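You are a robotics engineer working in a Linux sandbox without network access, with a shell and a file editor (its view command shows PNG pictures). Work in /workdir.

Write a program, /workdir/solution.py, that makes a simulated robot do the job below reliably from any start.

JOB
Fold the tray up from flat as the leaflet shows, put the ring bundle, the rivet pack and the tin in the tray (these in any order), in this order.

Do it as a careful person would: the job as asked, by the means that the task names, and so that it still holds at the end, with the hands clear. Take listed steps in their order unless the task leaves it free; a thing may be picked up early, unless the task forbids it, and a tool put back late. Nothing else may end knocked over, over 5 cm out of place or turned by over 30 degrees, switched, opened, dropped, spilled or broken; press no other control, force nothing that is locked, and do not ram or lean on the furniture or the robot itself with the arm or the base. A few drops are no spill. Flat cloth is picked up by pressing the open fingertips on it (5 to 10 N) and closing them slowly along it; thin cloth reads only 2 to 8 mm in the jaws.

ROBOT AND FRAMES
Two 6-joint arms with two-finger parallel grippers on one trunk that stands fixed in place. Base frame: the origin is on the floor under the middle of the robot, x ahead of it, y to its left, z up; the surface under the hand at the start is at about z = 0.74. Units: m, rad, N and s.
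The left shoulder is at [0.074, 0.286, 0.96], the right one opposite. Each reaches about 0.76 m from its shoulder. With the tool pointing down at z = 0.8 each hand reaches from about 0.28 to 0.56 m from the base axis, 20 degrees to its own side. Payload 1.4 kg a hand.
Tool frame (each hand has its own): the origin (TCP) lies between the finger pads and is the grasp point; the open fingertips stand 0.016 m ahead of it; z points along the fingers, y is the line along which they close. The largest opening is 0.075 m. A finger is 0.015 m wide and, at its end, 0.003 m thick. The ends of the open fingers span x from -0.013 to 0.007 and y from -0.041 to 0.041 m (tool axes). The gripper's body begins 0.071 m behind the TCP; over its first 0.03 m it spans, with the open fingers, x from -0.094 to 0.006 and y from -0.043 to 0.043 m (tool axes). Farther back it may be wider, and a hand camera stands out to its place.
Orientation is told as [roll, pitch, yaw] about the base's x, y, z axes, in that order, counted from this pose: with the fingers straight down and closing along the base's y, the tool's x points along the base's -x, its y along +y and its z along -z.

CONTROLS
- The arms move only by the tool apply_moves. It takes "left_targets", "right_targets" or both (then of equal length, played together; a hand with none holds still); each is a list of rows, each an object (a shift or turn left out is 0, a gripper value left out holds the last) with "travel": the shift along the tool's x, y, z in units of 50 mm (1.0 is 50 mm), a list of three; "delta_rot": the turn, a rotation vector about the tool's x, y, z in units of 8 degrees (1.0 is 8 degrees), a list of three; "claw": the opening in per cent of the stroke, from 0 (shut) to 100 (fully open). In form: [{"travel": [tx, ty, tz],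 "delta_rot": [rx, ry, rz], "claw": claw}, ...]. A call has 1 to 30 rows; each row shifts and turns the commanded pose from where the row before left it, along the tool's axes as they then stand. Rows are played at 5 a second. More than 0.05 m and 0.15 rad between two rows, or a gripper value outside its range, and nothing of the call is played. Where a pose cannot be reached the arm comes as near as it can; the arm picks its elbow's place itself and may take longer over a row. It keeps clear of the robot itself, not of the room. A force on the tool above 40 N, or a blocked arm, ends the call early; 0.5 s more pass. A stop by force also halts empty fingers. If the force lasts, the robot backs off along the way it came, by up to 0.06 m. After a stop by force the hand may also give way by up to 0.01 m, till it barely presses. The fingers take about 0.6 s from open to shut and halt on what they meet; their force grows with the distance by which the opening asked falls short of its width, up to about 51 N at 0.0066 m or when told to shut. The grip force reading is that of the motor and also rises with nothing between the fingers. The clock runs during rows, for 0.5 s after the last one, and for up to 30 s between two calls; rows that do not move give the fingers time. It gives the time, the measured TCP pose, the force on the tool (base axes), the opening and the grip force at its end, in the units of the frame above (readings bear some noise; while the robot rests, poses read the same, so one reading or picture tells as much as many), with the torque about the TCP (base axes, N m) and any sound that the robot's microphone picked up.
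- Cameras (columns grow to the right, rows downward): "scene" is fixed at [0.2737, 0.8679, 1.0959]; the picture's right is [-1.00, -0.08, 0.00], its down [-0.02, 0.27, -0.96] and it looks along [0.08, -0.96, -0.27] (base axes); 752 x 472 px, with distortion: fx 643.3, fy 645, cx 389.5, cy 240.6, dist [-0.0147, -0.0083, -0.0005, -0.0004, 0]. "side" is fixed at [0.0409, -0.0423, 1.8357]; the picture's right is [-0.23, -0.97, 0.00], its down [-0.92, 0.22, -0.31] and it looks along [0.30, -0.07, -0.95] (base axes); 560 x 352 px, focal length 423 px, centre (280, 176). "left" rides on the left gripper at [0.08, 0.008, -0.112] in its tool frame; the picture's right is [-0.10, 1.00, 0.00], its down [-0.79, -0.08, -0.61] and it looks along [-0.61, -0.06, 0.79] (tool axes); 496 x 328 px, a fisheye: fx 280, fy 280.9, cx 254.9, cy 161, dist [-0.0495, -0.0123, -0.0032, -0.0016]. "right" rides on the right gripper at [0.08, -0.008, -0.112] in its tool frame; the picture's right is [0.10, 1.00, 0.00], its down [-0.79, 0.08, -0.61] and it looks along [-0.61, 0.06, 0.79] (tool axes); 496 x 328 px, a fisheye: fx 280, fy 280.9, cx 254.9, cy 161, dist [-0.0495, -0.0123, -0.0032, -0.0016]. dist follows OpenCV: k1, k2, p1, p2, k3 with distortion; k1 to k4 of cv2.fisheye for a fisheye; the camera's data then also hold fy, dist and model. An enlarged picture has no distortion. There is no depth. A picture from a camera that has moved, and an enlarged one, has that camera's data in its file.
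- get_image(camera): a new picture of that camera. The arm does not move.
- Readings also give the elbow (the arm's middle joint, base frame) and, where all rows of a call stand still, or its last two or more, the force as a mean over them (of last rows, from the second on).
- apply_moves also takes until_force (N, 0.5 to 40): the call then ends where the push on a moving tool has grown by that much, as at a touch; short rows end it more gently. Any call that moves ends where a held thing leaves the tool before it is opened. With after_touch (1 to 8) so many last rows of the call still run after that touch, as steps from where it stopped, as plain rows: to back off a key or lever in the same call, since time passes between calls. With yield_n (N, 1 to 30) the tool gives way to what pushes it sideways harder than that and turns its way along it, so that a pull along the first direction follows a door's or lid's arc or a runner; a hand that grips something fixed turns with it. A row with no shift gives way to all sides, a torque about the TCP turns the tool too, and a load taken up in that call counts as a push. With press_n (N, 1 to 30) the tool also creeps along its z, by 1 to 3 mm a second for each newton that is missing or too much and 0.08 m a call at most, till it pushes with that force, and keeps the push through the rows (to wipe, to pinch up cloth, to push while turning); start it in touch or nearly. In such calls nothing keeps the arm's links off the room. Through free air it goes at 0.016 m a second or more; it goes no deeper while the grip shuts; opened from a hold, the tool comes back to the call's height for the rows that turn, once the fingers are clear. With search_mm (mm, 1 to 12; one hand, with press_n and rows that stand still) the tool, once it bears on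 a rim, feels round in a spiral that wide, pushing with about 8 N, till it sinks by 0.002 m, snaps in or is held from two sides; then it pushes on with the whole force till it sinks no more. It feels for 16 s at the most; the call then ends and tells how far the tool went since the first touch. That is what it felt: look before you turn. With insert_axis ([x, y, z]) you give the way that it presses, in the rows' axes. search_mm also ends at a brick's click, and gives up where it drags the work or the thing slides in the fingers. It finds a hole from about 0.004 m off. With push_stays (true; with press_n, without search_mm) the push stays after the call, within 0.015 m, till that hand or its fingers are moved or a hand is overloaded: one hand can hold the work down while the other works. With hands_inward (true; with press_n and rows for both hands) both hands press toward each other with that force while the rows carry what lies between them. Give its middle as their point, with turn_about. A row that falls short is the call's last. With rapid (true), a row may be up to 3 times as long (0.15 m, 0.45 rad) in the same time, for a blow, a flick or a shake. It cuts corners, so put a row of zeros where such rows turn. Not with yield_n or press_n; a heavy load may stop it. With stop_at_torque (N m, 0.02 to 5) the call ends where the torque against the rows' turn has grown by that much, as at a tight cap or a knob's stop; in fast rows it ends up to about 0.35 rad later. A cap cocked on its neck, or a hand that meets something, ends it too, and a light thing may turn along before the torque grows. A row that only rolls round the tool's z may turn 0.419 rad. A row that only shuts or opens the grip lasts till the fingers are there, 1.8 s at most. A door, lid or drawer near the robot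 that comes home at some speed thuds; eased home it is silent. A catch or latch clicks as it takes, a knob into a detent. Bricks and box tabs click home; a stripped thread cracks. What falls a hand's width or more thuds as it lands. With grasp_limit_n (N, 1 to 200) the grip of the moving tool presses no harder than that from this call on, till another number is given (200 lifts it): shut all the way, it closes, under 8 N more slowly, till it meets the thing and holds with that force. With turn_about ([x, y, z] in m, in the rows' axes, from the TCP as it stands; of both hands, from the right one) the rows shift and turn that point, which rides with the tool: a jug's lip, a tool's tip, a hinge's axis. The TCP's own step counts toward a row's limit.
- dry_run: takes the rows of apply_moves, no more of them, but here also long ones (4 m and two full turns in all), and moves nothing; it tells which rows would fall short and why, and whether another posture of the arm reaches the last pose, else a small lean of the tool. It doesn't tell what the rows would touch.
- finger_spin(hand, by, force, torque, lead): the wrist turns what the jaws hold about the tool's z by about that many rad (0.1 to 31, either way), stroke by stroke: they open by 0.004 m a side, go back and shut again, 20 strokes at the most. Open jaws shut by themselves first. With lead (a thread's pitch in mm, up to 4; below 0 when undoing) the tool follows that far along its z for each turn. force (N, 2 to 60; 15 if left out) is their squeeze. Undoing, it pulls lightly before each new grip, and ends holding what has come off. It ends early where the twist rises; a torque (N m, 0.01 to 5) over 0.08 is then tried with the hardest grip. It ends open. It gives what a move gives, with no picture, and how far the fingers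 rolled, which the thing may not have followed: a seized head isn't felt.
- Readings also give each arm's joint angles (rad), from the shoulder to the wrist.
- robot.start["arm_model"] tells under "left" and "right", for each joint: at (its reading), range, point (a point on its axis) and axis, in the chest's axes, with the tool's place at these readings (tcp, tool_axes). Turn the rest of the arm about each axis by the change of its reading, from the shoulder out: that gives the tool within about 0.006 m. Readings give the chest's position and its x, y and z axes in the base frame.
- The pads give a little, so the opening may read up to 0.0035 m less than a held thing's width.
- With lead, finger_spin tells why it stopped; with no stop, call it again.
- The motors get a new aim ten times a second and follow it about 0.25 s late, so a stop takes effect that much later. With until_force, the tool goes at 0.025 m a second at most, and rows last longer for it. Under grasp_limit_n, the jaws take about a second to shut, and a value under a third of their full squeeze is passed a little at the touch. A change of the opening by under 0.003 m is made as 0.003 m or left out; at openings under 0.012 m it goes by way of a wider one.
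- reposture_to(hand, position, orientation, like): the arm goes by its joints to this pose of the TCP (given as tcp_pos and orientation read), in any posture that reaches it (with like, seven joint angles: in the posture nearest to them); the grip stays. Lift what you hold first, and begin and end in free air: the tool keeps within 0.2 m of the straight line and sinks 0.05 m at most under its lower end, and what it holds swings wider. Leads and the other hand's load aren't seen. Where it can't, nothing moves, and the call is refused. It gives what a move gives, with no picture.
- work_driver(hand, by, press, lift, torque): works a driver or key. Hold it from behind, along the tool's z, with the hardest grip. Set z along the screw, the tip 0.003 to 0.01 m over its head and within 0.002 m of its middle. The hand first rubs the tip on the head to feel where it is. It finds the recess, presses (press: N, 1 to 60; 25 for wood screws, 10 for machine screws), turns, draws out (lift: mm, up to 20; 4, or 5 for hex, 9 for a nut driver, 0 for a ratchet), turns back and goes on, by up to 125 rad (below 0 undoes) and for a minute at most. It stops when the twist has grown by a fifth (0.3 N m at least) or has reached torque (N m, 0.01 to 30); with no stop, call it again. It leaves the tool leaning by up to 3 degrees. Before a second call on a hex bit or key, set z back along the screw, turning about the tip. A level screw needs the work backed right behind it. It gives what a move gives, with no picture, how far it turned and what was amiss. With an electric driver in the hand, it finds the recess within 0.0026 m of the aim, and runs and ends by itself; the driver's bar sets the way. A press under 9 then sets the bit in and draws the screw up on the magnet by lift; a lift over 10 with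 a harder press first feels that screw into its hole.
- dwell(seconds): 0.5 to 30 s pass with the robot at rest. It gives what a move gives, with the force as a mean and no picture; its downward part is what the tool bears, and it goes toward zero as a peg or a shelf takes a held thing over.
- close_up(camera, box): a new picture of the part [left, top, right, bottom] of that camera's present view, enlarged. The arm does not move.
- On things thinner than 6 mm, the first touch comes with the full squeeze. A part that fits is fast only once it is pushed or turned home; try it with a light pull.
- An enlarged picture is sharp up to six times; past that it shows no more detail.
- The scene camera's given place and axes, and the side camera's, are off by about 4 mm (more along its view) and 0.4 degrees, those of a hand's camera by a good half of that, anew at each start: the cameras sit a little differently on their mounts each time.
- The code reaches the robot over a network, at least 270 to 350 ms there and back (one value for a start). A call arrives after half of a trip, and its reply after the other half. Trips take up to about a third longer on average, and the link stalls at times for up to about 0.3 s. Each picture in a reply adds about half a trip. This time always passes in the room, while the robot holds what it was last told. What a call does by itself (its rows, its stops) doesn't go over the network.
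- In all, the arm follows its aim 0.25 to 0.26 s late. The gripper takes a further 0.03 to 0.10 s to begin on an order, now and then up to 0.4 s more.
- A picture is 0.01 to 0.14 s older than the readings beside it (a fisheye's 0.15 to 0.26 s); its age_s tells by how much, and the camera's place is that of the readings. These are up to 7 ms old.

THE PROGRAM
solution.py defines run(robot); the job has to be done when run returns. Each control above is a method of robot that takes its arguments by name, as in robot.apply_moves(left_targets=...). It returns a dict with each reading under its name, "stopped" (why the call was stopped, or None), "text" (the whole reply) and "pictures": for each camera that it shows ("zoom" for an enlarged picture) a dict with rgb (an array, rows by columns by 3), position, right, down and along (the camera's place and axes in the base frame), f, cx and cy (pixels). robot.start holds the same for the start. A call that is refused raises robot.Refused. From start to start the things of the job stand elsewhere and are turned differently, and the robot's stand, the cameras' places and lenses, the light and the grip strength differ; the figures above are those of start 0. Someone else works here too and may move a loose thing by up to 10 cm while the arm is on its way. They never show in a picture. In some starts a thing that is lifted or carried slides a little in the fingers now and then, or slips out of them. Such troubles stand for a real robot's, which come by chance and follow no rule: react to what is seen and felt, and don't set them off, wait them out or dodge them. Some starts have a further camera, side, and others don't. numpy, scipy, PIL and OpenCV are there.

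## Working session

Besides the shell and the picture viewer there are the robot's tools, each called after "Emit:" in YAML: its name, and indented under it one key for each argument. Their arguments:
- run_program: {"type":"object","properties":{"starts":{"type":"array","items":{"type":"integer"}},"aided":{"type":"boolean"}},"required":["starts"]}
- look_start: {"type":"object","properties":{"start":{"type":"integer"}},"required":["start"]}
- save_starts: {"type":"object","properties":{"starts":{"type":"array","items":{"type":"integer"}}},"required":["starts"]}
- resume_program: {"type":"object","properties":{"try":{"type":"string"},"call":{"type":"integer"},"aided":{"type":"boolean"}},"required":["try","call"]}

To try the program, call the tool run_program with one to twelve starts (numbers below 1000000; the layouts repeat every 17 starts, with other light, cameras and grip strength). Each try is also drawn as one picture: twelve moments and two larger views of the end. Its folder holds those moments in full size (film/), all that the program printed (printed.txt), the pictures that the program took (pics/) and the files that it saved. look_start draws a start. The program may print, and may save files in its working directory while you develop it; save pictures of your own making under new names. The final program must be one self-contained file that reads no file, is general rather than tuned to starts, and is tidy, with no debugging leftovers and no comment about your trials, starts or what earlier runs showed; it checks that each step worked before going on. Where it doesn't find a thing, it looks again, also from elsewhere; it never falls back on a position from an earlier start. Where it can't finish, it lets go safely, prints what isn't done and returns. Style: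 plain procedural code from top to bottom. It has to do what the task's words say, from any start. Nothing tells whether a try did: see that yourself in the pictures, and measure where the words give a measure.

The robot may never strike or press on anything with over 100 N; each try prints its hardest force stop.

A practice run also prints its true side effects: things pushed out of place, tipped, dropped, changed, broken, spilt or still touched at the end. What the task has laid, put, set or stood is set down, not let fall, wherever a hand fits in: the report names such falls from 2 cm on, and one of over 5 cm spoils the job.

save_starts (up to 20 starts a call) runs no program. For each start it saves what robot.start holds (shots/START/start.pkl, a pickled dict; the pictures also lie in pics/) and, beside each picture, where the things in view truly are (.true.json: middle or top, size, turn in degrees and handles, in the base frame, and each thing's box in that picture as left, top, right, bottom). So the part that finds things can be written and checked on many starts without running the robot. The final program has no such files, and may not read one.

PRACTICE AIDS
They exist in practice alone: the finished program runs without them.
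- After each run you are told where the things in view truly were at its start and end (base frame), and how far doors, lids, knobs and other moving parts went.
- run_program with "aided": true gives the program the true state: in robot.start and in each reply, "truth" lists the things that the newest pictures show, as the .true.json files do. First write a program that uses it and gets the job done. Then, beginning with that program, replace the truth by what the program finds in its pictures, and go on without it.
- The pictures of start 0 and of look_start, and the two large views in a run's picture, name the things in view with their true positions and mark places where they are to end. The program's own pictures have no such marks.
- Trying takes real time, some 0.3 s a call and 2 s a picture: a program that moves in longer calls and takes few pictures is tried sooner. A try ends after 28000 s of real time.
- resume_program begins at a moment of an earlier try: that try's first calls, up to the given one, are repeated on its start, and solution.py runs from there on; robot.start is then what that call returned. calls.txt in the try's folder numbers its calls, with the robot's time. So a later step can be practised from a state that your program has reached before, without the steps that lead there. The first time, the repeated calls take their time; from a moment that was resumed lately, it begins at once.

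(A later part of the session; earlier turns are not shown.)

Emit:
run_program:
  starts: [1000,1001,1002,1003,1004,1005,1006,1007,1008,1009,1010,1011]
  aided: false

```text
start 1000: the program ran to its end; ended at 778 s after 326 calls; force stops 0; side effects: none; picture: runs/063_start1000/film.png
truly, at the start (base frame, m): tray middle [0.437, 0.049, 0.741], turned 78.0 degrees; ring bundle middle [0.339, 0.39, 0.761], turned 65.0 degrees; tray inside top [0.433, 0.05, 0.742], turned 78.0 degrees; rivet pack middle [0.618, -0.022, 0.756], turned 107.0 degrees; tin middle [0.303, -0.169, 0.756], turned -164.0 degrees; tray right back ear middle [0.374, 0.192, 0.741], turned to 0.0 degrees (shut 90.0, open 0.0); tray right wall top middle [0.468, 0.201, 0.741], turned to 0.0 degrees (shut 90.0, open 0.0); tray right inner wall middle [0.474, 0.229, 0.741], turned to 0.0 degrees (shut 90.0, open 0.0); tray right outer wall middle [0.462, 0.174, 0.741], turned to 0.0 degrees (shut 90.0, open 0.0); tray left back ear middle [0.323, -0.058, 0.741], turned to 0.0 degrees (shut 90.0, open 0.0); tray back wall middle [0.347, 0.068, 0.741], turned to 0.0 degrees (shut 90.0, open 0.0); tray left outer wall middle [0.412, -0.075, 0.741], turned to 0.0 degrees (shut 90.0, open 0.0); tray left wall top middle [0.406, -0.103, 0.741], turned to 0.0 degrees (shut 90.0, open 0.0); tray left inner wall middle [0.4, -0.13, 0.741], turned to 0.0 degrees (shut 90.0, open 0.0); tray right front ear middle [0.551, 0.156, 0.741], turned to 0.0 degrees (shut 90.0, open 0.0); tray front wall middle [0.527, 0.031, 0.741], turned to 0.0 degrees (shut 90.0, open 0.0)
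truly, at the end (base frame, m): tray middle [0.394, 0.003, 0.741], turned 90.0 degrees; ring bundle middle [0.388, 0.058, 0.763], turned 5.0 degrees; tray inside top [0.39, 0.003, 0.742], turned 90.0 degrees; rivet pack middle [0.394, -0.047, 0.758], turned -179.0 degrees; tin middle [0.393, 0.0, 0.758], turned -104.0 degrees; tray right wall top middle [0.394, 0.101, 0.793], turned to 88.6 degrees (shut 90.0, open 0.0); tray right back ear middle [0.358, 0.101, 0.765], turned to 89.6 degrees (shut 90.0, open 0.0); tray left wall top middle [0.393, -0.096, 0.793], turned to 88.8 degrees (shut 90.0, open 0.0); tray left back ear middle [0.357, -0.096, 0.765], turned to 89.6 degrees (shut 90.0, open 0.0); tray right outer wall middle [0.394, 0.104, 0.767], turned to 89.5 degrees (shut 90.0, open 0.0); tray right inner wall middle [0.394, 0.099, 0.767], turned to 91.7 degrees (shut 90.0, open 0.0); tray left outer wall middle [0.393, -0.099, 0.767], turned to 89.5 degrees (shut 90.0, open 0.0); tray left inner wall middle [0.393, -0.093, 0.767], turned to 90.4 degrees (shut 90.0, open 0.0); tray right front ear middle [0.431, 0.101, 0.766], turned to 89.6 degrees (shut 90.0, open 0.0); tray left front ear middle [0.43, -0.096, 0.766], turned to 89.6 degrees (shut 90.0, open 0.0); tray back wall middle [0.328, 0.003, 0.767], turned to 89.9 degrees (shut 90.0, open 0.0)
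truly, parts that move: tray right back ear turns from 90 (shut) to 0 (open) degrees: 0 at the start, -30.6 to 168.3 on the way, 89.6 at the end; tray right wall top turns from 90 (shut) to 0 (open) degrees: 0 at the start, 0 to 131.9 on the way, 88.6 at the end; tray right inner wall turns from 90 (shut) to 0 (open) degrees: 0 at the start, 0 to 108.2 on the way, 91.7 at the end; tray right outer wall turns from 90 (shut) to 0 (open) degrees: 0 at the start, 0 to 90.5 on the way, 89.5 at the end; tray left back ear turns from 90 (shut) to 0 (open) degrees: 0 at the start, -30.6 to 168.6 on the way, 89.6 at the end; tray back wall turns from 90 (shut) to 0 (open) degrees: 0 at the start, 0 to 152.5 on the way, 89.9 at the end; tray left outer wall turns from 90 (shut) to 0 (open) degrees: 0 at the start, 0 to 90.5 on the way, 89.5 at the end; tray left wall top turns from 90 (shut) to 0 (open) degrees: 0 at the start, 0 to 129.7 on the way, 88.8 at the end
Trouble as I put the rivet pack in the tray: stopped in row 4 (left hand): the held thing left the tool; the commanded pose is now the measured one
Trouble as I put the rivet pack in the tray: stopped in row 4 (left hand): the held thing left the tool; the commanded pose is now the measured one
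The tray is folded and the three things are in it.

start 1001: the program ran to its end; ended at 792 s after 348 calls; force stops 0; side effects: none; picture: runs/063_start1001/film.png
truly, at the start (base frame, m): tray middle [0.317, -0.12, 0.741], turned -62.0 degrees; ring bundle middle [0.272, 0.271, 0.761], turned 23.0 degrees; tray inside top [0.32, -0.118, 0.742], turned -62.0 degrees; rivet pack middle [0.502, -0.309, 0.756], turned -29.0 degrees; tin middle [0.305, -0.348, 0.756], turned -127.0 degrees; tray left wall top middle [0.242, 0.017, 0.741], turned to 0.0 degrees (shut 90.0, open 0.0); tray left inner wall middle [0.229, 0.041, 0.741], turned to 0.0 degrees (shut 90.0, open 0.0); tray left outer wall middle [0.256, -0.008, 0.741], turned to 0.0 degrees (shut 90.0, open 0.0); tray left back ear middle [0.335, 0.036, 0.741], turned to 0.0 degrees (shut 90.0, open 0.0); tray left front ear middle [0.176, -0.051, 0.741], turned to 0.0 degrees (shut 90.0, open 0.0); tray right front ear middle [0.298, -0.275, 0.741], turned to 0.0 degrees (shut 90.0, open 0.0); tray back wall middle [0.397, -0.076, 0.741], turned to 0.0 degrees (shut 90.0, open 0.0); tray right outer wall middle [0.377, -0.231, 0.741], turned to 0.0 degrees (shut 90.0, open 0.0); tray right wall top middle [0.391, -0.256, 0.741], turned to 0.0 degrees (shut 90.0, open 0.0); tray right inner wall middle [0.404, -0.281, 0.741], turned to 0.0 degrees (shut 90.0, open 0.0); tray front wall middle [0.236, -0.164, 0.741], turned to 0.0 degrees (shut 90.0, open 0.0)
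truly, at the end (base frame, m): tray middle [0.397, 0.0, 0.741], turned -92.0 degrees; ring bundle middle [0.399, 0.054, 0.763], turned -3.0 degrees; tray inside top [0.401, 0.0, 0.742], turned -92.0 degrees; rivet pack middle [0.395, -0.049, 0.758], turned -2.0 degrees; tin middle [0.394, 0.006, 0.758], turned -67.0 degrees; tray left wall top middle [0.399, 0.099, 0.793], turned to 88.5 degrees (shut 90.0, open 0.0); tray right wall top middle [0.394, -0.099, 0.793], turned to 88.9 degrees (shut 90.0, open 0.0); tray left front ear middle [0.362, 0.099, 0.766], turned to 89.6 degrees (shut 90.0, open 0.0); tray right front ear middle [0.357, -0.098, 0.766], turned to 89.6 degrees (shut 90.0, open 0.0); tray left outer wall middle [0.399, 0.101, 0.767], turned to 89.5 degrees (shut 90.0, open 0.0); tray right outer wall middle [0.394, -0.101, 0.767], turned to 89.5 degrees (shut 90.0, open 0.0); tray left inner wall middle [0.399, 0.096, 0.767], turned to 91.8 degrees (shut 90.0, open 0.0); tray right inner wall middle [0.394, -0.096, 0.767], turned to 91.6 degrees (shut 90.0, open 0.0); tray right back ear middle [0.431, -0.1, 0.766], turned to 89.6 degrees (shut 90.0, open 0.0); tray left back ear middle [0.436, 0.098, 0.766], turned to 89.6 degrees (shut 90.0, open 0.0); touch-up pen middle [0.315, 0.662, 0.817], turned -90.0 degrees
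truly, parts that move: tray left wall top turns from 90 (shut) to 0 (open) degrees: 0 at the start, 0 to 130.3 on the way, 88.5 at the end; tray left inner wall turns from 90 (shut) to 0 (open) degrees: 0 at the start, 0 to 107.9 on the way, 91.8 at the end; tray left outer wall turns from 90 (shut) to 0 (open) degrees: 0 at the start, -1.7 to 90.5 on the way, 89.5 at the end; tray left back ear turns from 90 (shut) to 0 (open) degrees: 0 at the start, -5.5 to 169.5 on the way, 89.6 at the end; tray left front ear turns from 90 (shut) to 0 (open) degrees: 0 at the start, -26.5 to 168 on the way, 89.6 at the end; tray right front ear turns from 90 (shut) to 0 (open) degrees: 0 at the start, -26.5 to 170 on the way, 89.6 at the end; tray back wall turns from 90 (shut) to 0 (open) degrees: 0 at the start, 0 to 140.2 on the way, 89.4 at the end; tray right outer wall turns from 90 (shut) to 0 (open) degrees: 0 at the start, 0 to 90.5 on the way, 89.5 at the end
The tray is folded and the three things are in it.

start 1002: the program ran to its end; ended at 772 s after 330 calls; force stops 0; side effects: none; picture: runs/063_start1002/film.png
truly, at the start (base frame, m): tray middle [0.442, 0.181, 0.741], turned 88.0 degrees; ring bundle middle [0.541, 0.39, 0.761], turned -111.0 degrees; tray inside top [0.438, 0.181, 0.742], turned 88.0 degrees; rivet pack middle [0.568, -0.151, 0.756], turned -174.0 degrees; tin middle [0.478, -0.117, 0.756], turned 174.0 degrees; tray back wall middle [0.35, 0.184, 0.741], turned to 0.0 degrees (shut 90.0, open 0.0); tray right back ear middle [0.356, 0.312, 0.741], turned to 0.0 degrees (shut 90.0, open 0.0); tray right outer wall middle [0.447, 0.308, 0.741], turned to 0.0 degrees (shut 90.0, open 0.0); tray right wall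 top middle [0.448, 0.336, 0.741], turned to 0.0 degrees (shut 90.0, open 0.0); tray right inner wall middle [0.449, 0.364, 0.741], turned to 0.0 degrees (shut 90.0, open 0.0); tray left back ear middle [0.347, 0.057, 0.741], turned to 0.0 degrees (shut 90.0, open 0.0); tray left outer wall middle [0.438, 0.054, 0.741], turned to 0.0 degrees (shut 90.0, open 0.0); tray front wall middle [0.534, 0.178, 0.741], turned to 0.0 degrees (shut 90.0, open 0.0); tray right front ear middle [0.537, 0.305, 0.741], turned to 0.0 degrees (shut 90.0, open 0.0); tray left wall top middle [0.437, 0.026, 0.741], turned to 0.0 degrees (shut 90.0, open 0.0); tray left inner wall middle [0.436, -0.002, 0.741], turned to 0.0 degrees (shut 90.0, open 0.0)
truly, at the end (base frame, m): tray middle [0.407, 0.002, 0.741], turned 87.0 degrees; ring bundle middle [0.408, 0.058, 0.763], turned 179.0 degrees; tray inside top [0.403, 0.002, 0.742], turned 87.0 degrees; rivet pack middle [0.404, -0.048, 0.758], turned 177.0 degrees; tin middle [0.407, 0.012, 0.758], turned -129.0 degrees; tray right wall top middle [0.412, 0.1, 0.793], turned to 88.8 degrees (shut 90.0, open 0.0); tray right back ear middle [0.375, 0.102, 0.766], turned to 89.6 degrees (shut 90.0, open 0.0); tray left wall top middle [0.401, -0.097, 0.793], turned to 89.1 degrees (shut 90.0, open 0.0); tray left back ear middle [0.364, -0.095, 0.766], turned to 89.6 degrees (shut 90.0, open 0.0); tray right outer wall middle [0.412, 0.103, 0.767], turned to 89.5 degrees (shut 90.0, open 0.0); tray right inner wall middle [0.412, 0.098, 0.767], turned to 91.3 degrees (shut 90.0, open 0.0); tray left outer wall middle [0.401, -0.099, 0.767], turned to 89.5 degrees (shut 90.0, open 0.0); tray left inner wall middle [0.401, -0.095, 0.767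], turned to 91.3 degrees (shut 90.0, open 0.0); tray right front ear middle [0.449, 0.098, 0.766], turned to 89.6 degrees (shut 90.0, open 0.0); tray left front ear middle [0.438, -0.099, 0.766], turned to 89.6 degrees (shut 90.0, open 0.0); tray back wall middle [0.341, 0.005, 0.767], turned to 89.8 degrees (shut 90.0, open 0.0)
truly, parts that move: tray back wall turns from 90 (shut) to 0 (open) degrees: 0 at the start, 0 to 148.2 on the way, 89.8 at the end; tray right back ear turns from 90 (shut) to 0 (open) degrees: 0 at the start, -25.1 to 168.1 on the way, 89.6 at the end; tray right outer wall turns from 90 (shut) to 0 (open) degrees: 0 at the start, 0 to 90.5 on the way, 89.5 at the end; tray right wall top turns from 90 (shut) to 0 (open) degrees: 0 at the start, 0 to 127.2 on the way, 88.8 at the end; tray right inner wall turns from 90 (shut) to 0 (open) degrees: 0 at the start, 0 to 107.6 on the way, 91.3 at the end; tray left back ear turns from 90 (shut) to 0 (open) degrees: 0 at the start, -25.1 to 168.4 on the way, 89.6 at the end; tray left outer wall turns from 90 (shut) to 0 (open) degrees: 0 at the start, 0 to 90.5 on the way, 89.5 at the end; tray front wall turns from 90 (shut) to 0 (open) degrees: 0 at the start, 0 to 142 on the way, 89.4 at the end
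The tray is folded and the three things are in it.

start 1003: the program ran to its end; ended at 782 s after 348 calls; force stops 0; side effects: none; picture: runs/063_start1003/film.png
truly, at the start (base frame, m): tray middle [0.313, -0.029, 0.741], turned 92.0 degrees; ring bundle middle [0.479, 0.303, 0.761], turned 171.0 degrees; tray inside top [0.309, -0.029, 0.742], turned 92.0 degrees; rivet pack middle [0.542, -0.419, 0.756], turned 128.0 degrees; tin middle [0.258, -0.441, 0.756], turned -117.0 degrees; tray left inner wall middle [0.319, -0.212, 0.741], turned to 0.0 degrees (shut 90.0, open 0.0); tray left wall top middle [0.318, -0.184, 0.741], turned to 0.0 degrees (shut 90.0, open 0.0); tray left outer wall middle [0.317, -0.156, 0.741], turned to 0.0 degrees (shut 90.0, open 0.0); tray right outer wall middle [0.308, 0.098, 0.741], turned to 0.0 degrees (shut 90.0, open 0.0); tray right back ear middle [0.218, 0.096, 0.741], turned to 0.0 degrees (shut 90.0, open 0.0); tray left front ear middle [0.407, -0.153, 0.741], turned to 0.0 degrees (shut 90.0, open 0.0); tray right wall top middle [0.307, 0.126, 0.741], turned to 0.0 degrees (shut 90.0, open 0.0); tray back wall middle [0.221, -0.032, 0.741], turned to 0.0 degrees (shut 90.0, open 0.0); tray left back ear middle [0.226, -0.16, 0.741], turned to 0.0 degrees (shut 90.0, open 0.0); tray right inner wall middle [0.306, 0.154, 0.741], turned to 0.0 degrees (shut 90.0, open 0.0); tray right front ear middle [0.399, 0.102, 0.741], turned to 0.0 degrees (shut 90.0, open 0.0)
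truly, at the end (base frame, m): tray middle [0.39, -0.005, 0.741], turned 92.0 degrees; ring bundle middle [0.387, 0.049, 0.763], turned -177.0 degrees; tray inside top [0.386, -0.005, 0.742], turned 92.0 degrees; rivet pack middle [0.394, -0.052, 0.758], turned -178.0 degrees; tin middle [0.414, 0.001, 0.758], turned -54.0 degrees; tray left wall top middle [0.394, -0.104, 0.793], turned to 88.7 degrees (shut 90.0, open 0.0); tray left back ear middle [0.357, -0.105, 0.766], turned to 89.6 degrees (shut 90.0, open 0.0); tray right wall top middle [0.386, 0.094, 0.793], turned to 88.2 degrees (shut 90.0, open 0.0); tray left outer wall middle [0.394, -0.106, 0.767], turned to 89.5 degrees (shut 90.0, open 0.0); tray right back ear middle [0.349, 0.092, 0.766], turned to 89.6 degrees (shut 90.0, open 0.0); tray left inner wall middle [0.394, -0.101, 0.767], turned to 90.5 degrees (shut 90.0, open 0.0); tray right outer wall middle [0.386, 0.096, 0.767], turned to 89.5 degrees (shut 90.0, open 0.0); tray right inner wall middle [0.386, 0.091, 0.767], turned to 92.0 degrees (shut 90.0, open 0.0); tray left front ear middle [0.431, -0.102, 0.766], turned to 89.6 degrees (shut 90.0, open 0.0); tray right front ear middle [0.423, 0.095, 0.766], turned to 89.6 degrees (shut 90.0, open 0.0); tray back wall middle [0.324, -0.008, 0.767], turned to 89.4 degrees (shut 90.0, open 0.0)
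truly, parts that move: tray left inner wall turns from 90 (shut) to 0 (open) degrees: 0 at the start, 0 to 103 on the way, 90.5 at the end; tray left wall top turns from 90 (shut) to 0 (open) degrees: 0 at the start, 0 to 128.8 on the way, 88.7 at the end; tray left outer wall turns from 90 (shut) to 0 (open) degrees: 0 at the start, -0.6 to 90.5 on the way, 89.5 at the end; tray right outer wall turns from 90 (shut) to 0 (open) degrees: 0 at the start, 0 to 90.5 on the way, 89.5 at the end; tray right back ear turns from 90 (shut) to 0 (open) degrees: 0 at the start, -15.9 to 167.4 on the way, 89.6 at the end; tray left front ear turns from 90 (shut) to 0 (open) degrees: 0 at the start, -17.6 to 171.8 on the way, 89.6 at the end; tray right wall top turns from 90 (shut) to 0 (open) degrees: 0 at the start, 0 to 122.6 on the way, 88.2 at the end; tray back wall turns from 90 (shut) to 0 (open) degrees: 0 at the start, 0 to 145.1 on the way, 89.4 at the end
The tray is folded and the three things are in it.

start 1004: the program ran to its end; ended at 731 s after 324 calls; force stops 0; side effects: none; picture: runs/063_start1004/film.png
truly, at the start (base frame, m): tray middle [0.395, 0.091, 0.741], turned 118.0 degrees; ring bundle middle [0.419, 0.379, 0.761], turned 173.0 degrees; tray inside top [0.392, 0.089, 0.742], turned 118.0 degrees; rivet pack middle [0.382, -0.312, 0.756], turned -29.0 degrees; tin middle [0.522, -0.186, 0.756], turned 120.0 degrees; tray right back ear middle [0.256, 0.162, 0.741], turned to 0.0 degrees (shut 90.0, open 0.0); tray back wall middle [0.314, 0.048, 0.741], turned to 0.0 degrees (shut 90.0, open 0.0); tray right outer wall middle [0.336, 0.203, 0.741], turned to 0.0 degrees (shut 90.0, open 0.0); tray right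 wall top middle [0.323, 0.229, 0.741], turned to 0.0 degrees (shut 90.0, open 0.0); tray right inner wall middle [0.31, 0.253, 0.741], turned to 0.0 degrees (shut 90.0, open 0.0); tray left back ear middle [0.375, -0.064, 0.741], turned to 0.0 degrees (shut 90.0, open 0.0); tray right front ear middle [0.416, 0.246, 0.741], turned to 0.0 degrees (shut 90.0, open 0.0); tray front wall middle [0.477, 0.134, 0.741], turned to 0.0 degrees (shut 90.0, open 0.0); tray left outer wall middle [0.454, -0.021, 0.741], turned to 0.0 degrees (shut 90.0, open 0.0); tray left wall top middle [0.468, -0.046, 0.741], turned to 0.0 degrees (shut 90.0, open 0.0); tray left inner wall middle [0.481, -0.071, 0.741], turned to 0.0 degrees (shut 90.0, open 0.0)
truly, at the end (base frame, m): tray middle [0.385, 0.01, 0.741], turned 91.0 degrees; ring bundle middle [0.383, 0.064, 0.763], turned 180.0 degrees; tray inside top [0.381, 0.01, 0.742], turned 91.0 degrees; rivet pack middle [0.385, -0.043, 0.758], turned 0.0 degrees; tin middle [0.388, 0.011, 0.758], turned -180.0 degrees; tray left wall top middle [0.387, -0.088, 0.793], turned to 88.8 degrees (shut 90.0, open 0.0); tray right wall top middle [0.383, 0.109, 0.793], turned to 88.0 degrees (shut 90.0, open 0.0); tray left back ear middle [0.35, -0.089, 0.766], turned to 89.6 degrees (shut 90.0, open 0.0); tray right back ear middle [0.346, 0.108, 0.766], turned to 89.6 degrees (shut 90.0, open 0.0); tray left outer wall middle [0.387, -0.091, 0.767], turned to 89.5 degrees (shut 90.0, open 0.0); tray right outer wall middle [0.383, 0.111, 0.767], turned to 89.5 degrees (shut 90.0, open 0.0); tray left inner wall middle [0.386, -0.085, 0.767], turned to 90.4 degrees (shut 90.0, open 0.0); tray right inner wall middle [0.383, 0.107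, 0.768], turned to 92.2 degrees (shut 90.0, open 0.0); tray left front ear middle [0.424, -0.088, 0.766], turned to 89.6 degrees (shut 90.0, open 0.0); tray right front ear middle [0.42, 0.11, 0.766], turned to 89.6 degrees (shut 90.0, open 0.0); tray back wall middle [0.319, 0.009, 0.767], turned to 89.5 degrees (shut 90.0, open 0.0)
truly, parts that move: tray right back ear turns from 90 (shut) to 0 (open) degrees: 0 at the start, -12.7 to 168.1 on the way, 89.6 at the end; tray back wall turns from 90 (shut) to 0 (open) degrees: 0 at the start, 0 to 143.8 on the way, 89.5 at the end; tray right outer wall turns from 90 (shut) to 0 (open) degrees: 0 at the start, 0 to 90.5 on the way, 89.5 at the end; tray right wall top turns from 90 (shut) to 0 (open) degrees: 0 at the start, 0 to 125 on the way, 88 at the end; tray right inner wall turns from 90 (shut) to 0 (open) degrees: 0 at the start, 0 to 107.2 on the way, 92.2 at the end; tray left back ear turns from 90 (shut) to 0 (open) degrees: 0 at the start, -12.7 to 167.9 on the way, 89.6 at the end; tray right front ear turns from 90 (shut) to 0 (open) degrees: 0 at the start, -13.8 to 169.3 on the way, 89.6 at the end; tray front wall turns from 90 (shut) to 0 (open) degrees: 0 at the start, 0 to 144.3 on the way, 89.3 at the end
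The tray is folded and the three things are in it.

start 1005: the program ran to its end; ended at 768 s after 342 calls; force stops 2, the hardest at 40 N; side effects: none; picture: runs/063_start1005/film.png
truly, at the start (base frame, m): tray middle [0.419, 0.021, 0.741], turned -122.0 degrees; ring bundle middle [0.502, 0.291, 0.761], turned -29.0 degrees; tray inside top [0.422, 0.019, 0.742], turned -122.0 degrees; rivet pack middle [0.312, -0.336, 0.756], turned -124.0 degrees; tin middle [0.56, -0.231, 0.756], turned -125.0 degrees; tray right inner wall middle [0.323, -0.135, 0.741], turned to 0.0 degrees (shut 90.0, open 0.0); tray right wall top middle [0.338, -0.111, 0.741], turned to 0.0 degrees (shut 90.0, open 0.0); tray right back ear middle [0.429, -0.135, 0.741], turned to 0.0 degrees (shut 90.0, open 0.0); tray right outer wall middle [0.353, -0.087, 0.741], turned to 0.0 degrees (shut 90.0, open 0.0); tray front wall middle [0.34, 0.069, 0.741], turned to 0.0 degrees (shut 90.0, open 0.0); tray right front ear middle [0.275, -0.04, 0.741], turned to 0.0 degrees (shut 90.0, open 0.0); tray left front ear middle [0.408, 0.177, 0.741], turned to 0.0 degrees (shut 90.0, open 0.0); tray back wall middle [0.497, -0.027, 0.741], turned to 0.0 degrees (shut 90.0, open 0.0); tray left outer wall middle [0.485, 0.129, 0.741], turned to 0.0 degrees (shut 90.0, open 0.0); tray left wall top middle [0.5, 0.153, 0.741], turned to 0.0 degrees (shut 90.0, open 0.0); tray left inner wall middle [0.515, 0.177, 0.741], turned to 0.0 degrees (shut 90.0, open 0.0)
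truly, at the end (base frame, m): tray middle [0.387, 0.002, 0.741], turned -88.0 degrees; ring bundle middle [0.384, 0.059, 0.763], turned 1.0 degrees; tray inside top [0.391, 0.002, 0.742], turned -88.0 degrees; rivet pack middle [0.387, -0.047, 0.758], turned -179.0 degrees; tin middle [0.383, 0.007, 0.758], turned -63.0 degrees; tray left wall top middle [0.384, 0.101, 0.793], turned to 88.6 degrees (shut 90.0, open 0.0); tray right wall top middle [0.39, -0.096, 0.793], turned to 88.4 degrees (shut 90.0, open 0.0); tray right front ear middle [0.353, -0.097, 0.765], turned to 89.6 degrees (shut 90.0, open 0.0); tray left front ear middle [0.348, 0.1, 0.765], turned to 89.6 degrees (shut 90.0, open 0.0); tray left outer wall middle [0.384, 0.103, 0.767], turned to 89.5 degrees (shut 90.0, open 0.0); tray right outer wall middle [0.39, -0.099, 0.767], turned to 89.5 degrees (shut 90.0, open 0.0); tray left inner wall middle [0.385, 0.098, 0.767], turned to 90.6 degrees (shut 90.0, open 0.0); tray right inner wall middle [0.39, -0.093, 0.767], turned to 90.8 degrees (shut 90.0, open 0.0); tray left back ear middle [0.421, 0.102, 0.766], turned to 89.6 degrees (shut 90.0, open 0.0); tray right back ear middle [0.427, -0.095, 0.766], turned to 89.6 degrees (shut 90.0, open 0.0); pen holder middle [0.416, 0.645, 0.773], turned -90.0 degrees
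truly, parts that move: tray right inner wall turns from 90 (shut) to 0 (open) degrees: 0 at the start, 0 to 92.1 on the way, 90.8 at the end; tray right wall top turns from 90 (shut) to 0 (open) degrees: 0 at the start, 0 to 129.2 on the way, 88.4 at the end; tray right back ear turns from 90 (shut) to 0 (open) degrees: 0 at the start, -15 to 171.3 on the way, 89.6 at the end; tray right outer wall turns from 90 (shut) to 0 (open) degrees: 0 at the start, 0 to 90.5 on the way, 89.5 at the end; tray front wall turns from 90 (shut) to 0 (open) degrees: 0 at the start, 0 to 142.4 on the way, 90.4 at the end; tray right front ear turns from 90 (shut) to 0 (open) degrees: 0 at the start, -9.8 to 171.4 on the way, 89.6 at the end; tray left front ear turns from 90 (shut) to 0 (open) degrees: 0 at the start, -9.8 to 169.5 on the way, 89.6 at the end; tray back wall turns from 90 (shut) to 0 (open) degrees: 0 at the start, 0 to 145 on the way, 89.4 at the end
Trouble as I raise a long wall: stopped in row 4 (right hand): the force on the tool passed its limit at 40 N (the readings are from after the stop); the commanded pose is now the measured one
Trouble as I raise a long wall: stopped in row 5 (left hand): the force on the tool passed its limit at 40 N (the readings are from after the stop); the commanded pose is now the measured one
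The tray is folded and the three things are in it.

start 1006: the program ran to its end; ended at 715 s after 308 calls; force stops 0; side effects: none; picture: runs/063_start1006/film.png
truly, at the start (base frame, m): tray middle [0.405, -0.076, 0.741], turned -113.0 degrees; ring bundle middle [0.51, 0.224, 0.761], turned -107.0 degrees; tray inside top [0.409, -0.078, 0.742], turned -113.0 degrees; rivet pack middle [0.505, -0.351, 0.756], turned -175.0 degrees; tin middle [0.333, -0.338, 0.756], turned 6.0 degrees; tray right inner wall middle [0.335, -0.245, 0.741], turned to 0.0 degrees (shut 90.0, open 0.0); tray right wall top middle [0.346, -0.219, 0.741], turned to 0.0 degrees (shut 90.0, open 0.0); tray right outer wall middle [0.357, -0.193, 0.741], turned to 0.0 degrees (shut 90.0, open 0.0); tray right front ear middle [0.273, -0.159, 0.741], turned to 0.0 degrees (shut 90.0, open 0.0); tray right back ear middle [0.44, -0.229, 0.741], turned to 0.0 degrees (shut 90.0, open 0.0); tray left front ear middle [0.371, 0.077, 0.741], turned to 0.0 degrees (shut 90.0, open 0.0); tray front wall middle [0.32, -0.041, 0.741], turned to 0.0 degrees (shut 90.0, open 0.0); tray back wall middle [0.49, -0.111, 0.741], turned to 0.0 degrees (shut 90.0, open 0.0); tray left outer wall middle [0.454, 0.041, 0.741], turned to 0.0 degrees (shut 90.0, open 0.0); tray left wall top middle [0.465, 0.067, 0.741], turned to 0.0 degrees (shut 90.0, open 0.0); tray left inner wall middle [0.475, 0.093, 0.741], turned to 0.0 degrees (shut 90.0, open 0.0)
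truly, at the end (base frame, m): tray middle [0.405, -0.008, 0.741], turned -92.0 degrees; ring bundle middle [0.408, 0.045, 0.763], turned 0.0 degrees; tray inside top [0.409, -0.008, 0.742], turned -92.0 degrees; rivet pack middle [0.401, -0.059, 0.758], turned 179.0 degrees; tin middle [0.405, -0.009, 0.758], turned 66.0 degrees; tray right wall top middle [0.402, -0.106, 0.793], turned to 88.6 degrees (shut 90.0, open 0.0); tray left wall top middle [0.408, 0.091, 0.793], turned to 88.7 degrees (shut 90.0, open 0.0); tray right front ear middle [0.366, -0.105, 0.765], turned to 89.6 degrees (shut 90.0, open 0.0); tray left front ear middle [0.371, 0.092, 0.765], turned to 89.6 degrees (shut 90.0, open 0.0); tray right outer wall middle [0.402, -0.109, 0.767], turned to 89.5 degrees (shut 90.0, open 0.0); tray left outer wall middle [0.408, 0.093, 0.767], turned to 89.5 degrees (shut 90.0, open 0.0); tray right inner wall middle [0.402, -0.103, 0.767], turned to 90.6 degrees (shut 90.0, open 0.0); tray left inner wall middle [0.408, 0.088, 0.767], turned to 90.5 degrees (shut 90.0, open 0.0); tray right back ear middle [0.439, -0.107, 0.766], turned to 89.6 degrees (shut 90.0, open 0.0); tray left back ear middle [0.445, 0.09, 0.766], turned to 89.6 degrees (shut 90.0, open 0.0); touch-up pen middle [0.415, 0.612, 0.817], turned -90.0 degrees
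truly, parts that move: tray right inner wall turns from 90 (shut) to 0 (open) degrees: 0 at the start, 0 to 99.9 on the way, 90.6 at the end; tray right wall top turns from 90 (shut) to 0 (open) degrees: 0 at the start, 0 to 126.9 on the way, 88.6 at the end; tray right outer wall turns from 90 (shut) to 0 (open) degrees: 0 at the start, 0 to 90.5 on the way, 89.5 at the end; tray right front ear turns from 90 (shut) to 0 (open) degrees: 0 at the start, -11.1 to 168.3 on the way, 89.6 at the end; tray right back ear turns from 90 (shut) to 0 (open) degrees: 0 at the start, -11.7 to 169.4 on the way, 89.6 at the end; tray left front ear turns from 90 (shut) to 0 (open) degrees: 0 at the start, -11.1 to 169 on the way, 89.6 at the end; tray front wall turns from 90 (shut) to 0 (open) degrees: 0 at the start, 0 to 143.1 on the way, 90 at the end; tray back wall turns from 90 (shut) to 0 (open) degrees: 0 at the start, 0 to 143.3 on the way, 89.4 at the end
The tray is folded and the three things are in it.

start 1007: the program ran to its end; ended at 756 s after 327 calls; force stops 0; side effects: none; picture: runs/063_start1007/film.png
truly, at the start (base frame, m): tray middle [0.308, -0.041, 0.741], turned -42.0 degrees; ring bundle middle [0.453, 0.22, 0.761], turned 24.0 degrees; tray inside top [0.311, -0.038, 0.742], turned -42.0 degrees; rivet pack middle [0.262, -0.243, 0.756], turned -176.0 degrees; tin middle [0.445, -0.281, 0.756], turned -51.0 degrees; tray right front ear middle [0.343, -0.194, 0.741], turned to 0.0 degrees (shut 90.0, open 0.0); tray right wall top middle [0.424, -0.145, 0.741], turned to 0.0 degrees (shut 90.0, open 0.0); tray right inner wall middle [0.445, -0.163, 0.741], turned to 0.0 degrees (shut 90.0, open 0.0); tray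 right outer wall middle [0.403, -0.126, 0.741], turned to 0.0 degrees (shut 90.0, open 0.0); tray left back ear middle [0.273, 0.111, 0.741], turned to 0.0 degrees (shut 90.0, open 0.0); tray left outer wall middle [0.213, 0.043, 0.741], turned to 0.0 degrees (shut 90.0, open 0.0); tray left wall top middle [0.192, 0.062, 0.741], turned to 0.0 degrees (shut 90.0, open 0.0); tray front wall middle [0.247, -0.11, 0.741], turned to 0.0 degrees (shut 90.0, open 0.0); tray back wall middle [0.369, 0.027, 0.741], turned to 0.0 degrees (shut 90.0, open 0.0); tray left inner wall middle [0.171, 0.08, 0.741], turned to 0.0 degrees (shut 90.0, open 0.0); tray left front ear middle [0.152, -0.024, 0.741], turned to 0.0 degrees (shut 90.0, open 0.0)
truly, at the end (base frame, m): tray middle [0.404, 0.001, 0.741], turned -87.0 degrees; ring bundle middle [0.399, 0.056, 0.763], turned 5.0 degrees; tray inside top [0.408, 0.001, 0.742], turned -87.0 degrees; rivet pack middle [0.409, -0.051, 0.758], turned -176.0 degrees; tin middle [0.405, -0.003, 0.758], turned 15.0 degrees; tray left wall top middle [0.399, 0.1, 0.793], turned to 88.4 degrees (shut 90.0, open 0.0); tray right wall top middle [0.41, -0.097, 0.793], turned to 88.3 degrees (shut 90.0, open 0.0); tray left front ear middle [0.362, 0.097, 0.765], turned to 89.6 degrees (shut 90.0, open 0.0); tray right front ear middle [0.374, -0.099, 0.765], turned to 89.6 degrees (shut 90.0, open 0.0); tray left outer wall middle [0.398, 0.102, 0.767], turned to 89.5 degrees (shut 90.0, open 0.0); tray left inner wall middle [0.399, 0.097, 0.767], turned to 91.8 degrees (shut 90.0, open 0.0); tray right outer wall middle [0.41, -0.1, 0.767], turned to 89.5 degrees (shut 90.0, open 0.0); tray right inner wall middle [0.41, -0.095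, 0.767], turned to 90.9 degrees (shut 90.0, open 0.0); tray left back ear middle [0.435, 0.102, 0.766], turned to 89.6 degrees (shut 90.0, open 0.0); tray right back ear middle [0.447, -0.095, 0.766], turned to 89.6 degrees (shut 90.0, open 0.0); touch-up pen middle [0.315, 0.662, 0.817], turned -90.0 degrees
truly, parts that move: tray right front ear turns from 90 (shut) to 0 (open) degrees: 0 at the start, -10.5 to 169 on the way, 89.6 at the end; tray right wall top turns from 90 (shut) to 0 (open) degrees: 0 at the start, 0 to 123.6 on the way, 88.3 at the end; tray right inner wall turns from 90 (shut) to 0 (open) degrees: 0 at the start, 0 to 101.5 on the way, 90.9 at the end; tray right outer wall turns from 90 (shut) to 0 (open) degrees: 0 at the start, 0 to 90.5 on the way, 89.5 at the end; tray left back ear turns from 90 (shut) to 0 (open) degrees: 0 at the start, -5.7 to 169.9 on the way, 89.6 at the end; tray left outer wall turns from 90 (shut) to 0 (open) degrees: 0 at the start, -0.1 to 90.5 on the way, 89.5 at the end; tray left wall top turns from 90 (shut) to 0 (open) degrees: 0 at the start, 0 to 127.6 on the way, 88.4 at the end; tray front wall turns from 90 (shut) to 0 (open) degrees: 0 at the start, 0 to 142.8 on the way, 90.2 at the end
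The tray is folded and the three things are in it.

start 1008: the program ran to its end; ended at 651 s after 293 calls; force stops 0; side effects: none; picture: runs/063_start1008/film.png
truly, at the start (base frame, m): tray middle [0.311, 0.003, 0.741], turned -117.0 degrees; ring bundle middle [0.533, 0.25, 0.761], turned -6.0 degrees; tray inside top [0.315, 0.001, 0.742], turned -117.0 degrees; rivet pack middle [0.279, -0.281, 0.756], turned -117.0 degrees; tin middle [0.37, -0.338, 0.756], turned -13.0 degrees; tray right back ear middle [0.333, -0.152, 0.741], turned to 0.0 degrees (shut 90.0, open 0.0); tray front wall middle [0.229, 0.046, 0.741], turned to 0.0 degrees (shut 90.0, open 0.0); tray left front ear middle [0.29, 0.158, 0.741], turned to 0.0 degrees (shut 90.0, open 0.0); tray right inner wall middle [0.227, -0.159, 0.741], turned to 0.0 degrees (shut 90.0, open 0.0); tray right wall top middle [0.239, -0.135, 0.741], turned to 0.0 degrees (shut 90.0, open 0.0); tray left outer wall middle [0.37, 0.116, 0.741], turned to 0.0 degrees (shut 90.0, open 0.0); tray right outer wall middle [0.253, -0.11, 0.741], turned to 0.0 degrees (shut 90.0, open 0.0); tray left wall top middle [0.383, 0.141, 0.741], turned to 0.0 degrees (shut 90.0, open 0.0); tray left inner wall middle [0.396, 0.166, 0.741], turned to 0.0 degrees (shut 90.0, open 0.0); tray right front ear middle [0.172, -0.068, 0.741], turned to 0.0 degrees (shut 90.0, open 0.0); tray back wall middle [0.393, -0.039, 0.741], turned to -0.0 degrees (shut 90.0, open 0.0)
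truly, at the end (base frame, m): tray middle [0.385, -0.004, 0.741], turned -94.0 degrees; ring bundle middle [0.385, 0.049, 0.763], turned -6.0 degrees; tray inside top [0.389, -0.005, 0.742], turned -94.0 degrees; rivet pack middle [0.384, -0.055, 0.758], turned 175.0 degrees; tin middle [0.383, -0.002, 0.758], turned 44.0 degrees; tray right wall top middle [0.377, -0.103, 0.793], turned to 88.4 degrees (shut 90.0, open 0.0); tray left wall top middle [0.392, 0.094, 0.793], turned to 88.3 degrees (shut 90.0, open 0.0); tray left front ear middle [0.356, 0.097, 0.766], turned to 89.6 degrees (shut 90.0, open 0.0); tray right front ear middle [0.341, -0.1, 0.766], turned to 89.6 degrees (shut 90.0, open 0.0); tray right outer wall middle [0.377, -0.105, 0.767], turned to 89.5 degrees (shut 90.0, open 0.0); tray right inner wall middle [0.378, -0.1, 0.767], turned to 90.8 degrees (shut 90.0, open 0.0); tray left outer wall middle [0.393, 0.096, 0.767], turned to 89.5 degrees (shut 90.0, open 0.0); tray left inner wall middle [0.392, 0.091, 0.767], turned to 90.9 degrees (shut 90.0, open 0.0); tray right back ear middle [0.414, -0.106, 0.766], turned to 89.6 degrees (shut 90.0, open 0.0); tray left back ear middle [0.429, 0.091, 0.766], turned to 89.6 degrees (shut 90.0, open 0.0); tray front wall middle [0.319, 0.001, 0.767], turned to 89.7 degrees (shut 90.0, open 0.0)
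truly, parts that move: tray right back ear turns from 90 (shut) to 0 (open) degrees: 0 at the start, -7.2 to 168.5 on the way, 89.6 at the end; tray front wall turns from 90 (shut) to 0 (open) degrees: 0 at the start, 0 to 146.6 on the way, 89.7 at the end; tray left front ear turns from 90 (shut) to 0 (open) degrees: 0 at the start, -20.4 to 168.7 on the way, 89.6 at the end; tray right inner wall turns from 90 (shut) to 0 (open) degrees: 0 at the start, 0 to 101.7 on the way, 90.8 at the end; tray right wall top turns from 90 (shut) to 0 (open) degrees: 0 at the start, 0 to 126 on the way, 88.4 at the end; tray left outer wall turns from 90 (shut) to 0 (open) degrees: 0 at the start, 0 to 90.5 on the way, 89.5 at the end; tray right outer wall turns from 90 (shut) to 0 (open) degrees: 0 at the start, 0 to 90.5 on the way, 89.5 at the end; tray left wall top turns from 90 (shut) to 0 (open) degrees: 0 at the start, 0 to 128.5 on the way, 88.3 at the end
The tray is folded and the three things are in it.

start 1009: the program ran to its end; ended at 757 s after 324 calls; force stops 0; side effects: none; picture: runs/063_start1009/film.png
truly, at the start (base frame, m): tray middle [0.487, 0.17, 0.741], turned -127.0 degrees; ring bundle middle [0.364, 0.379, 0.761], turned 74.0 degrees; tray inside top [0.49, 0.168, 0.742], turned -127.0 degrees; rivet pack middle [0.401, -0.166, 0.756], turned -155.0 degrees; tin middle [0.365, -0.28, 0.756], turned 141.0 degrees; tray right inner wall middle [0.376, 0.025, 0.741], turned to 0.0 degrees (shut 90.0, open 0.0); tray right front ear middle [0.337, 0.124, 0.741], turned to 0.0 degrees (shut 90.0, open 0.0); tray right wall top middle [0.392, 0.047, 0.741], turned to 0.0 degrees (shut 90.0, open 0.0); tray right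 outer wall middle [0.41, 0.069, 0.741], turned to 0.0 degrees (shut 90.0, open 0.0); tray front wall middle [0.413, 0.226, 0.741], turned to 0.0 degrees (shut 90.0, open 0.0); tray right back ear middle [0.481, 0.014, 0.741], turned to 0.0 degrees (shut 90.0, open 0.0); tray left front ear middle [0.492, 0.327, 0.741], turned to 0.0 degrees (shut 90.0, open 0.0); tray back wall middle [0.56, 0.115, 0.741], turned to 0.0 degrees (shut 90.0, open 0.0); tray left outer wall middle [0.564, 0.271, 0.741], turned to 0.0 degrees (shut 90.0, open 0.0); tray left wall top middle [0.581, 0.294, 0.741], turned to 0.0 degrees (shut 90.0, open 0.0); tray left inner wall middle [0.598, 0.316, 0.741], turned to 0.0 degrees (shut 90.0, open 0.0)
truly, at the end (base frame, m): tray middle [0.399, -0.005, 0.741], turned -94.0 degrees; ring bundle middle [0.405, 0.05, 0.763], turned -5.0 degrees; tray inside top [0.403, -0.005, 0.742], turned -94.0 degrees; rivet pack middle [0.395, -0.054, 0.758], turned 176.0 degrees; tin middle [0.398, -0.003, 0.758], turned -161.0 degrees; tray left wall top middle [0.405, 0.094, 0.793], turned to 88.4 degrees (shut 90.0, open 0.0); tray left front ear middle [0.369, 0.096, 0.765], turned to 89.6 degrees (shut 90.0, open 0.0); tray right wall top middle [0.392, -0.103, 0.793], turned to 88.4 degrees (shut 90.0, open 0.0); tray left outer wall middle [0.406, 0.096, 0.767], turned to 89.5 degrees (shut 90.0, open 0.0); tray left inner wall middle [0.405, 0.092, 0.767], turned to 91.8 degrees (shut 90.0, open 0.0); tray right front ear middle [0.356, -0.101, 0.765], turned to 89.6 degrees (shut 90.0, open 0.0); tray right outer wall middle [0.392, -0.105, 0.767], turned to 89.5 degrees (shut 90.0, open 0.0); tray right inner wall middle [0.392, -0.101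, 0.767], turned to 92.1 degrees (shut 90.0, open 0.0); tray left back ear middle [0.442, 0.091, 0.766], turned to 89.6 degrees (shut 90.0, open 0.0); tray right back ear middle [0.429, -0.105, 0.766], turned to 89.6 degrees (shut 90.0, open 0.0); tray front wall middle [0.333, 0.0, 0.767], turned to 90.3 degrees (shut 90.0, open 0.0)
truly, parts that move: tray right inner wall turns from 90 (shut) to 0 (open) degrees: 0 at the start, 0 to 107.1 on the way, 92.1 at the end; tray right front ear turns from 90 (shut) to 0 (open) degrees: 0 at the start, -12.5 to 170 on the way, 89.6 at the end; tray right wall top turns from 90 (shut) to 0 (open) degrees: 0 at the start, 0 to 128.8 on the way, 88.4 at the end; tray right outer wall turns from 90 (shut) to 0 (open) degrees: 0 at the start, -0.2 to 90.5 on the way, 89.5 at the end; tray front wall turns from 90 (shut) to 0 (open) degrees: 0 at the start, 0 to 143.7 on the way, 90.3 at the end; tray right back ear turns from 90 (shut) to 0 (open) degrees: 0 at the start, -11.7 to 169.1 on the way, 89.6 at the end; tray left front ear turns from 90 (shut) to 0 (open) degrees: 0 at the start, -12.5 to 167.7 on the way, 89.6 at the end; tray back wall turns from 90 (shut) to 0 (open) degrees: 0 at the start, 0 to 143.3 on the way, 89.4 at the end
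The tray is folded and the three things are in it.

start 1010: the program ran to its end; ended at 705 s after 317 calls; force stops 0; side effects: none; picture: runs/063_start1010/film.png
truly, at the start (base frame, m): tray middle [0.434, 0.055, 0.741], turned -114.0 degrees; ring bundle middle [0.291, 0.31, 0.761], turned 84.0 degrees; tray inside top [0.438, 0.053, 0.742], turned -114.0 degrees; rivet pack middle [0.551, -0.197, 0.756], turned -143.0 degrees; tin middle [0.341, -0.244, 0.756], turned -54.0 degrees; tray right inner wall middle [0.36, -0.113, 0.741], turned to 0.0 degrees (shut 90.0, open 0.0); tray right wall top middle [0.372, -0.087, 0.741], turned to 0.0 degrees (shut 90.0, open 0.0); tray front wall middle [0.35, 0.092, 0.741], turned to 0.0 degrees (shut 90.0, open 0.0); tray right outer wall middle [0.383, -0.061, 0.741], turned to 0.0 degrees (shut 90.0, open 0.0); tray right front ear middle [0.3, -0.026, 0.741], turned to 0.0 degrees (shut 90.0, open 0.0); tray left front ear middle [0.403, 0.208, 0.741], turned to 0.0 degrees (shut 90.0, open 0.0); tray right back ear middle [0.466, -0.099, 0.741], turned to 0.0 degrees (shut 90.0, open 0.0); tray left outer wall middle [0.485, 0.171, 0.741], turned to 0.0 degrees (shut 90.0, open 0.0); tray left wall top middle [0.497, 0.197, 0.741], turned to 0.0 degrees (shut 90.0, open 0.0); tray left inner wall middle [0.508, 0.223, 0.741], turned to 0.0 degrees (shut 90.0, open 0.0); tray back wall middle [0.518, 0.018, 0.741], turned to 0.0 degrees (shut 90.0, open 0.0)
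truly, at the end (base frame, m): tray middle [0.408, -0.002, 0.741], turned -91.0 degrees; ring bundle middle [0.409, 0.053, 0.763], turned 178.0 degrees; tray inside top [0.412, -0.002, 0.742], turned -91.0 degrees; rivet pack middle [0.407, -0.053, 0.758], turned 179.0 degrees; tin middle [0.406, 0.001, 0.758], turned 7.0 degrees; tray right wall top middle [0.406, -0.101, 0.793], turned to 88.1 degrees (shut 90.0, open 0.0); tray left wall top middle [0.41, 0.097, 0.793], turned to 88.4 degrees (shut 90.0, open 0.0); tray left front ear middle [0.373, 0.097, 0.765], turned to 89.6 degrees (shut 90.0, open 0.0); tray right outer wall middle [0.406, -0.103, 0.767], turned to 89.5 degrees (shut 90.0, open 0.0); tray left outer wall middle [0.41, 0.099, 0.767], turned to 89.5 degrees (shut 90.0, open 0.0); tray right inner wall middle [0.406, -0.099, 0.767], turned to 92.3 degrees (shut 90.0, open 0.0); tray left inner wall middle [0.41, 0.094, 0.767], turned to 91.8 degrees (shut 90.0, open 0.0); tray right back ear middle [0.443, -0.101, 0.766], turned to 89.6 degrees (shut 90.0, open 0.0); tray left back ear middle [0.447, 0.096, 0.766], turned to 89.6 degrees (shut 90.0, open 0.0); tray front wall middle [0.342, -0.001, 0.767], turned to 90.1 degrees (shut 90.0, open 0.0); tray back wall middle [0.474, -0.003, 0.767], turned to 89.4 degrees (shut 90.0, open 0.0)
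truly, parts that move: tray right inner wall turns from 90 (shut) to 0 (open) degrees: 0 at the start, 0 to 108.6 on the way, 92.3 at the end; tray right wall top turns from 90 (shut) to 0 (open) degrees: 0 at the start, 0 to 126.9 on the way, 88.1 at the end; tray front wall turns from 90 (shut) to 0 (open) degrees: 0 at the start, 0 to 145.1 on the way, 90.1 at the end; tray right outer wall turns from 90 (shut) to 0 (open) degrees: 0 at the start, 0 to 90.5 on the way, 89.5 at the end; tray right front ear turns from 90 (shut) to 0 (open) degrees: 0 at the start, -16.3 to 168.2 on the way, 89.6 at the end; tray left front ear turns from 90 (shut) to 0 (open) degrees: 0 at the start, -16.3 to 168.2 on the way, 89.6 at the end; tray right back ear turns from 90 (shut) to 0 (open) degrees: 0 at the start, -9.8 to 170.4 on the way, 89.6 at the end; tray left outer wall turns from 90 (shut) to 0 (open) degrees: 0 at the start, 0 to 90.5 on the way, 89.5 at the end
The tray is folded and the three things are in it.

start 1011: the program ran to its end; ended at 745 s after 322 calls; force stops 1, the hardest at 40 N; side effects: none; picture: runs/063_start1011/film.png
truly, at the start (base frame, m): tray middle [0.48, -0.013, 0.741], turned 110.0 degrees; ring bundle middle [0.528, 0.342, 0.761], turned 106.0 degrees; tray inside top [0.476, -0.014, 0.742], turned 110.0 degrees; rivet pack middle [0.379, -0.35, 0.756], turned -60.0 degrees; tin middle [0.631, -0.267, 0.756], turned 141.0 degrees; tray right back ear middle [0.352, 0.077, 0.741], turned to 0.0 degrees (shut 90.0, open 0.0); tray right inner wall middle [0.418, 0.16, 0.741], turned to 0.0 degrees (shut 90.0, open 0.0); tray right wall top middle [0.428, 0.133, 0.741], turned to 0.0 degrees (shut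 90.0, open 0.0); tray right outer wall middle [0.437, 0.107, 0.741], turned to 0.0 degrees (shut 90.0, open 0.0); tray back wall middle [0.393, -0.044, 0.741], turned to 0.0 degrees (shut 90.0, open 0.0); tray left back ear middle [0.438, -0.164, 0.741], turned to 0.0 degrees (shut 90.0, open 0.0); tray right front ear middle [0.522, 0.138, 0.741], turned to 0.0 degrees (shut 90.0, open 0.0); tray left outer wall middle [0.523, -0.132, 0.741], turned to 0.0 degrees (shut 90.0, open 0.0); tray front wall middle [0.567, 0.018, 0.741], turned to 0.0 degrees (shut 90.0, open 0.0); tray left wall top middle [0.532, -0.159, 0.741], turned to 0.0 degrees (shut 90.0, open 0.0); tray left inner wall middle [0.542, -0.185, 0.741], turned to 0.0 degrees (shut 90.0, open 0.0)
truly, at the end (base frame, m): tray middle [0.428, -0.004, 0.741], turned 90.0 degrees; ring bundle middle [0.425, 0.052, 0.763], turned -179.0 degrees; tray inside top [0.424, -0.004, 0.742], turned 90.0 degrees; rivet pack middle [0.433, -0.052, 0.758], turned 0.0 degrees; tin middle [0.428, 0.006, 0.758], turned -158.0 degrees; tray right wall top middle [0.428, 0.095, 0.793], turned to 88.3 degrees (shut 90.0, open 0.0); tray right back ear middle [0.391, 0.095, 0.766], turned to 89.6 degrees (shut 90.0, open 0.0); tray left wall top middle [0.428, -0.103, 0.793], turned to 88.7 degrees (shut 90.0, open 0.0); tray left back ear middle [0.391, -0.102, 0.766], turned to 89.6 degrees (shut 90.0, open 0.0); tray right outer wall middle [0.428, 0.097, 0.767], turned to 89.5 degrees (shut 90.0, open 0.0); tray left outer wall middle [0.428, -0.105, 0.767], turned to 89.5 degrees (shut 90.0, open 0.0); tray right inner wall middle [0.428, 0.093, 0.767], turned to 91.9 degrees (shut 90.0, open 0.0); tray left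 inner wall middle [0.428, -0.1, 0.767], turned to 90.5 degrees (shut 90.0, open 0.0); tray right front ear middle [0.465, 0.095, 0.766], turned to 89.6 degrees (shut 90.0, open 0.0); tray left front ear middle [0.465, -0.102, 0.766], turned to 89.6 degrees (shut 90.0, open 0.0); tray back wall middle [0.362, -0.004, 0.767], turned to 89.8 degrees (shut 90.0, open 0.0)
truly, parts that move: tray right back ear turns from 90 (shut) to 0 (open) degrees: 0 at the start, -21.7 to 167.2 on the way, 89.6 at the end; tray right inner wall turns from 90 (shut) to 0 (open) degrees: 0 at the start, 0 to 108.4 on the way, 91.9 at the end; tray right wall top turns from 90 (shut) to 0 (open) degrees: 0 at the start, 0 to 127.4 on the way, 88.3 at the end; tray right outer wall turns from 90 (shut) to 0 (open) degrees: 0 at the start, -0.4 to 90.5 on the way, 89.5 at the end; tray back wall turns from 90 (shut) to 0 (open) degrees: 0 at the start, 0 to 147 on the way, 89.8 at the end; tray left back ear turns from 90 (shut) to 0 (open) degrees: 0 at the start, -21.7 to 171.1 on the way, 89.6 at the end; tray right front ear turns from 90 (shut) to 0 (open) degrees: 0 at the start, -14 to 168.5 on the way, 89.6 at the end; tray left outer wall turns from 90 (shut) to 0 (open) degrees: 0 at the start, -0.5 to 90.5 on the way, 89.5 at the end
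Trouble as I raise a long wall: stopped in row 4 (left hand): the force on the tool passed its limit at 40 N (the readings are from after the stop); the commanded pose is now the measured one
The tray is folded and the three things are in it.
```

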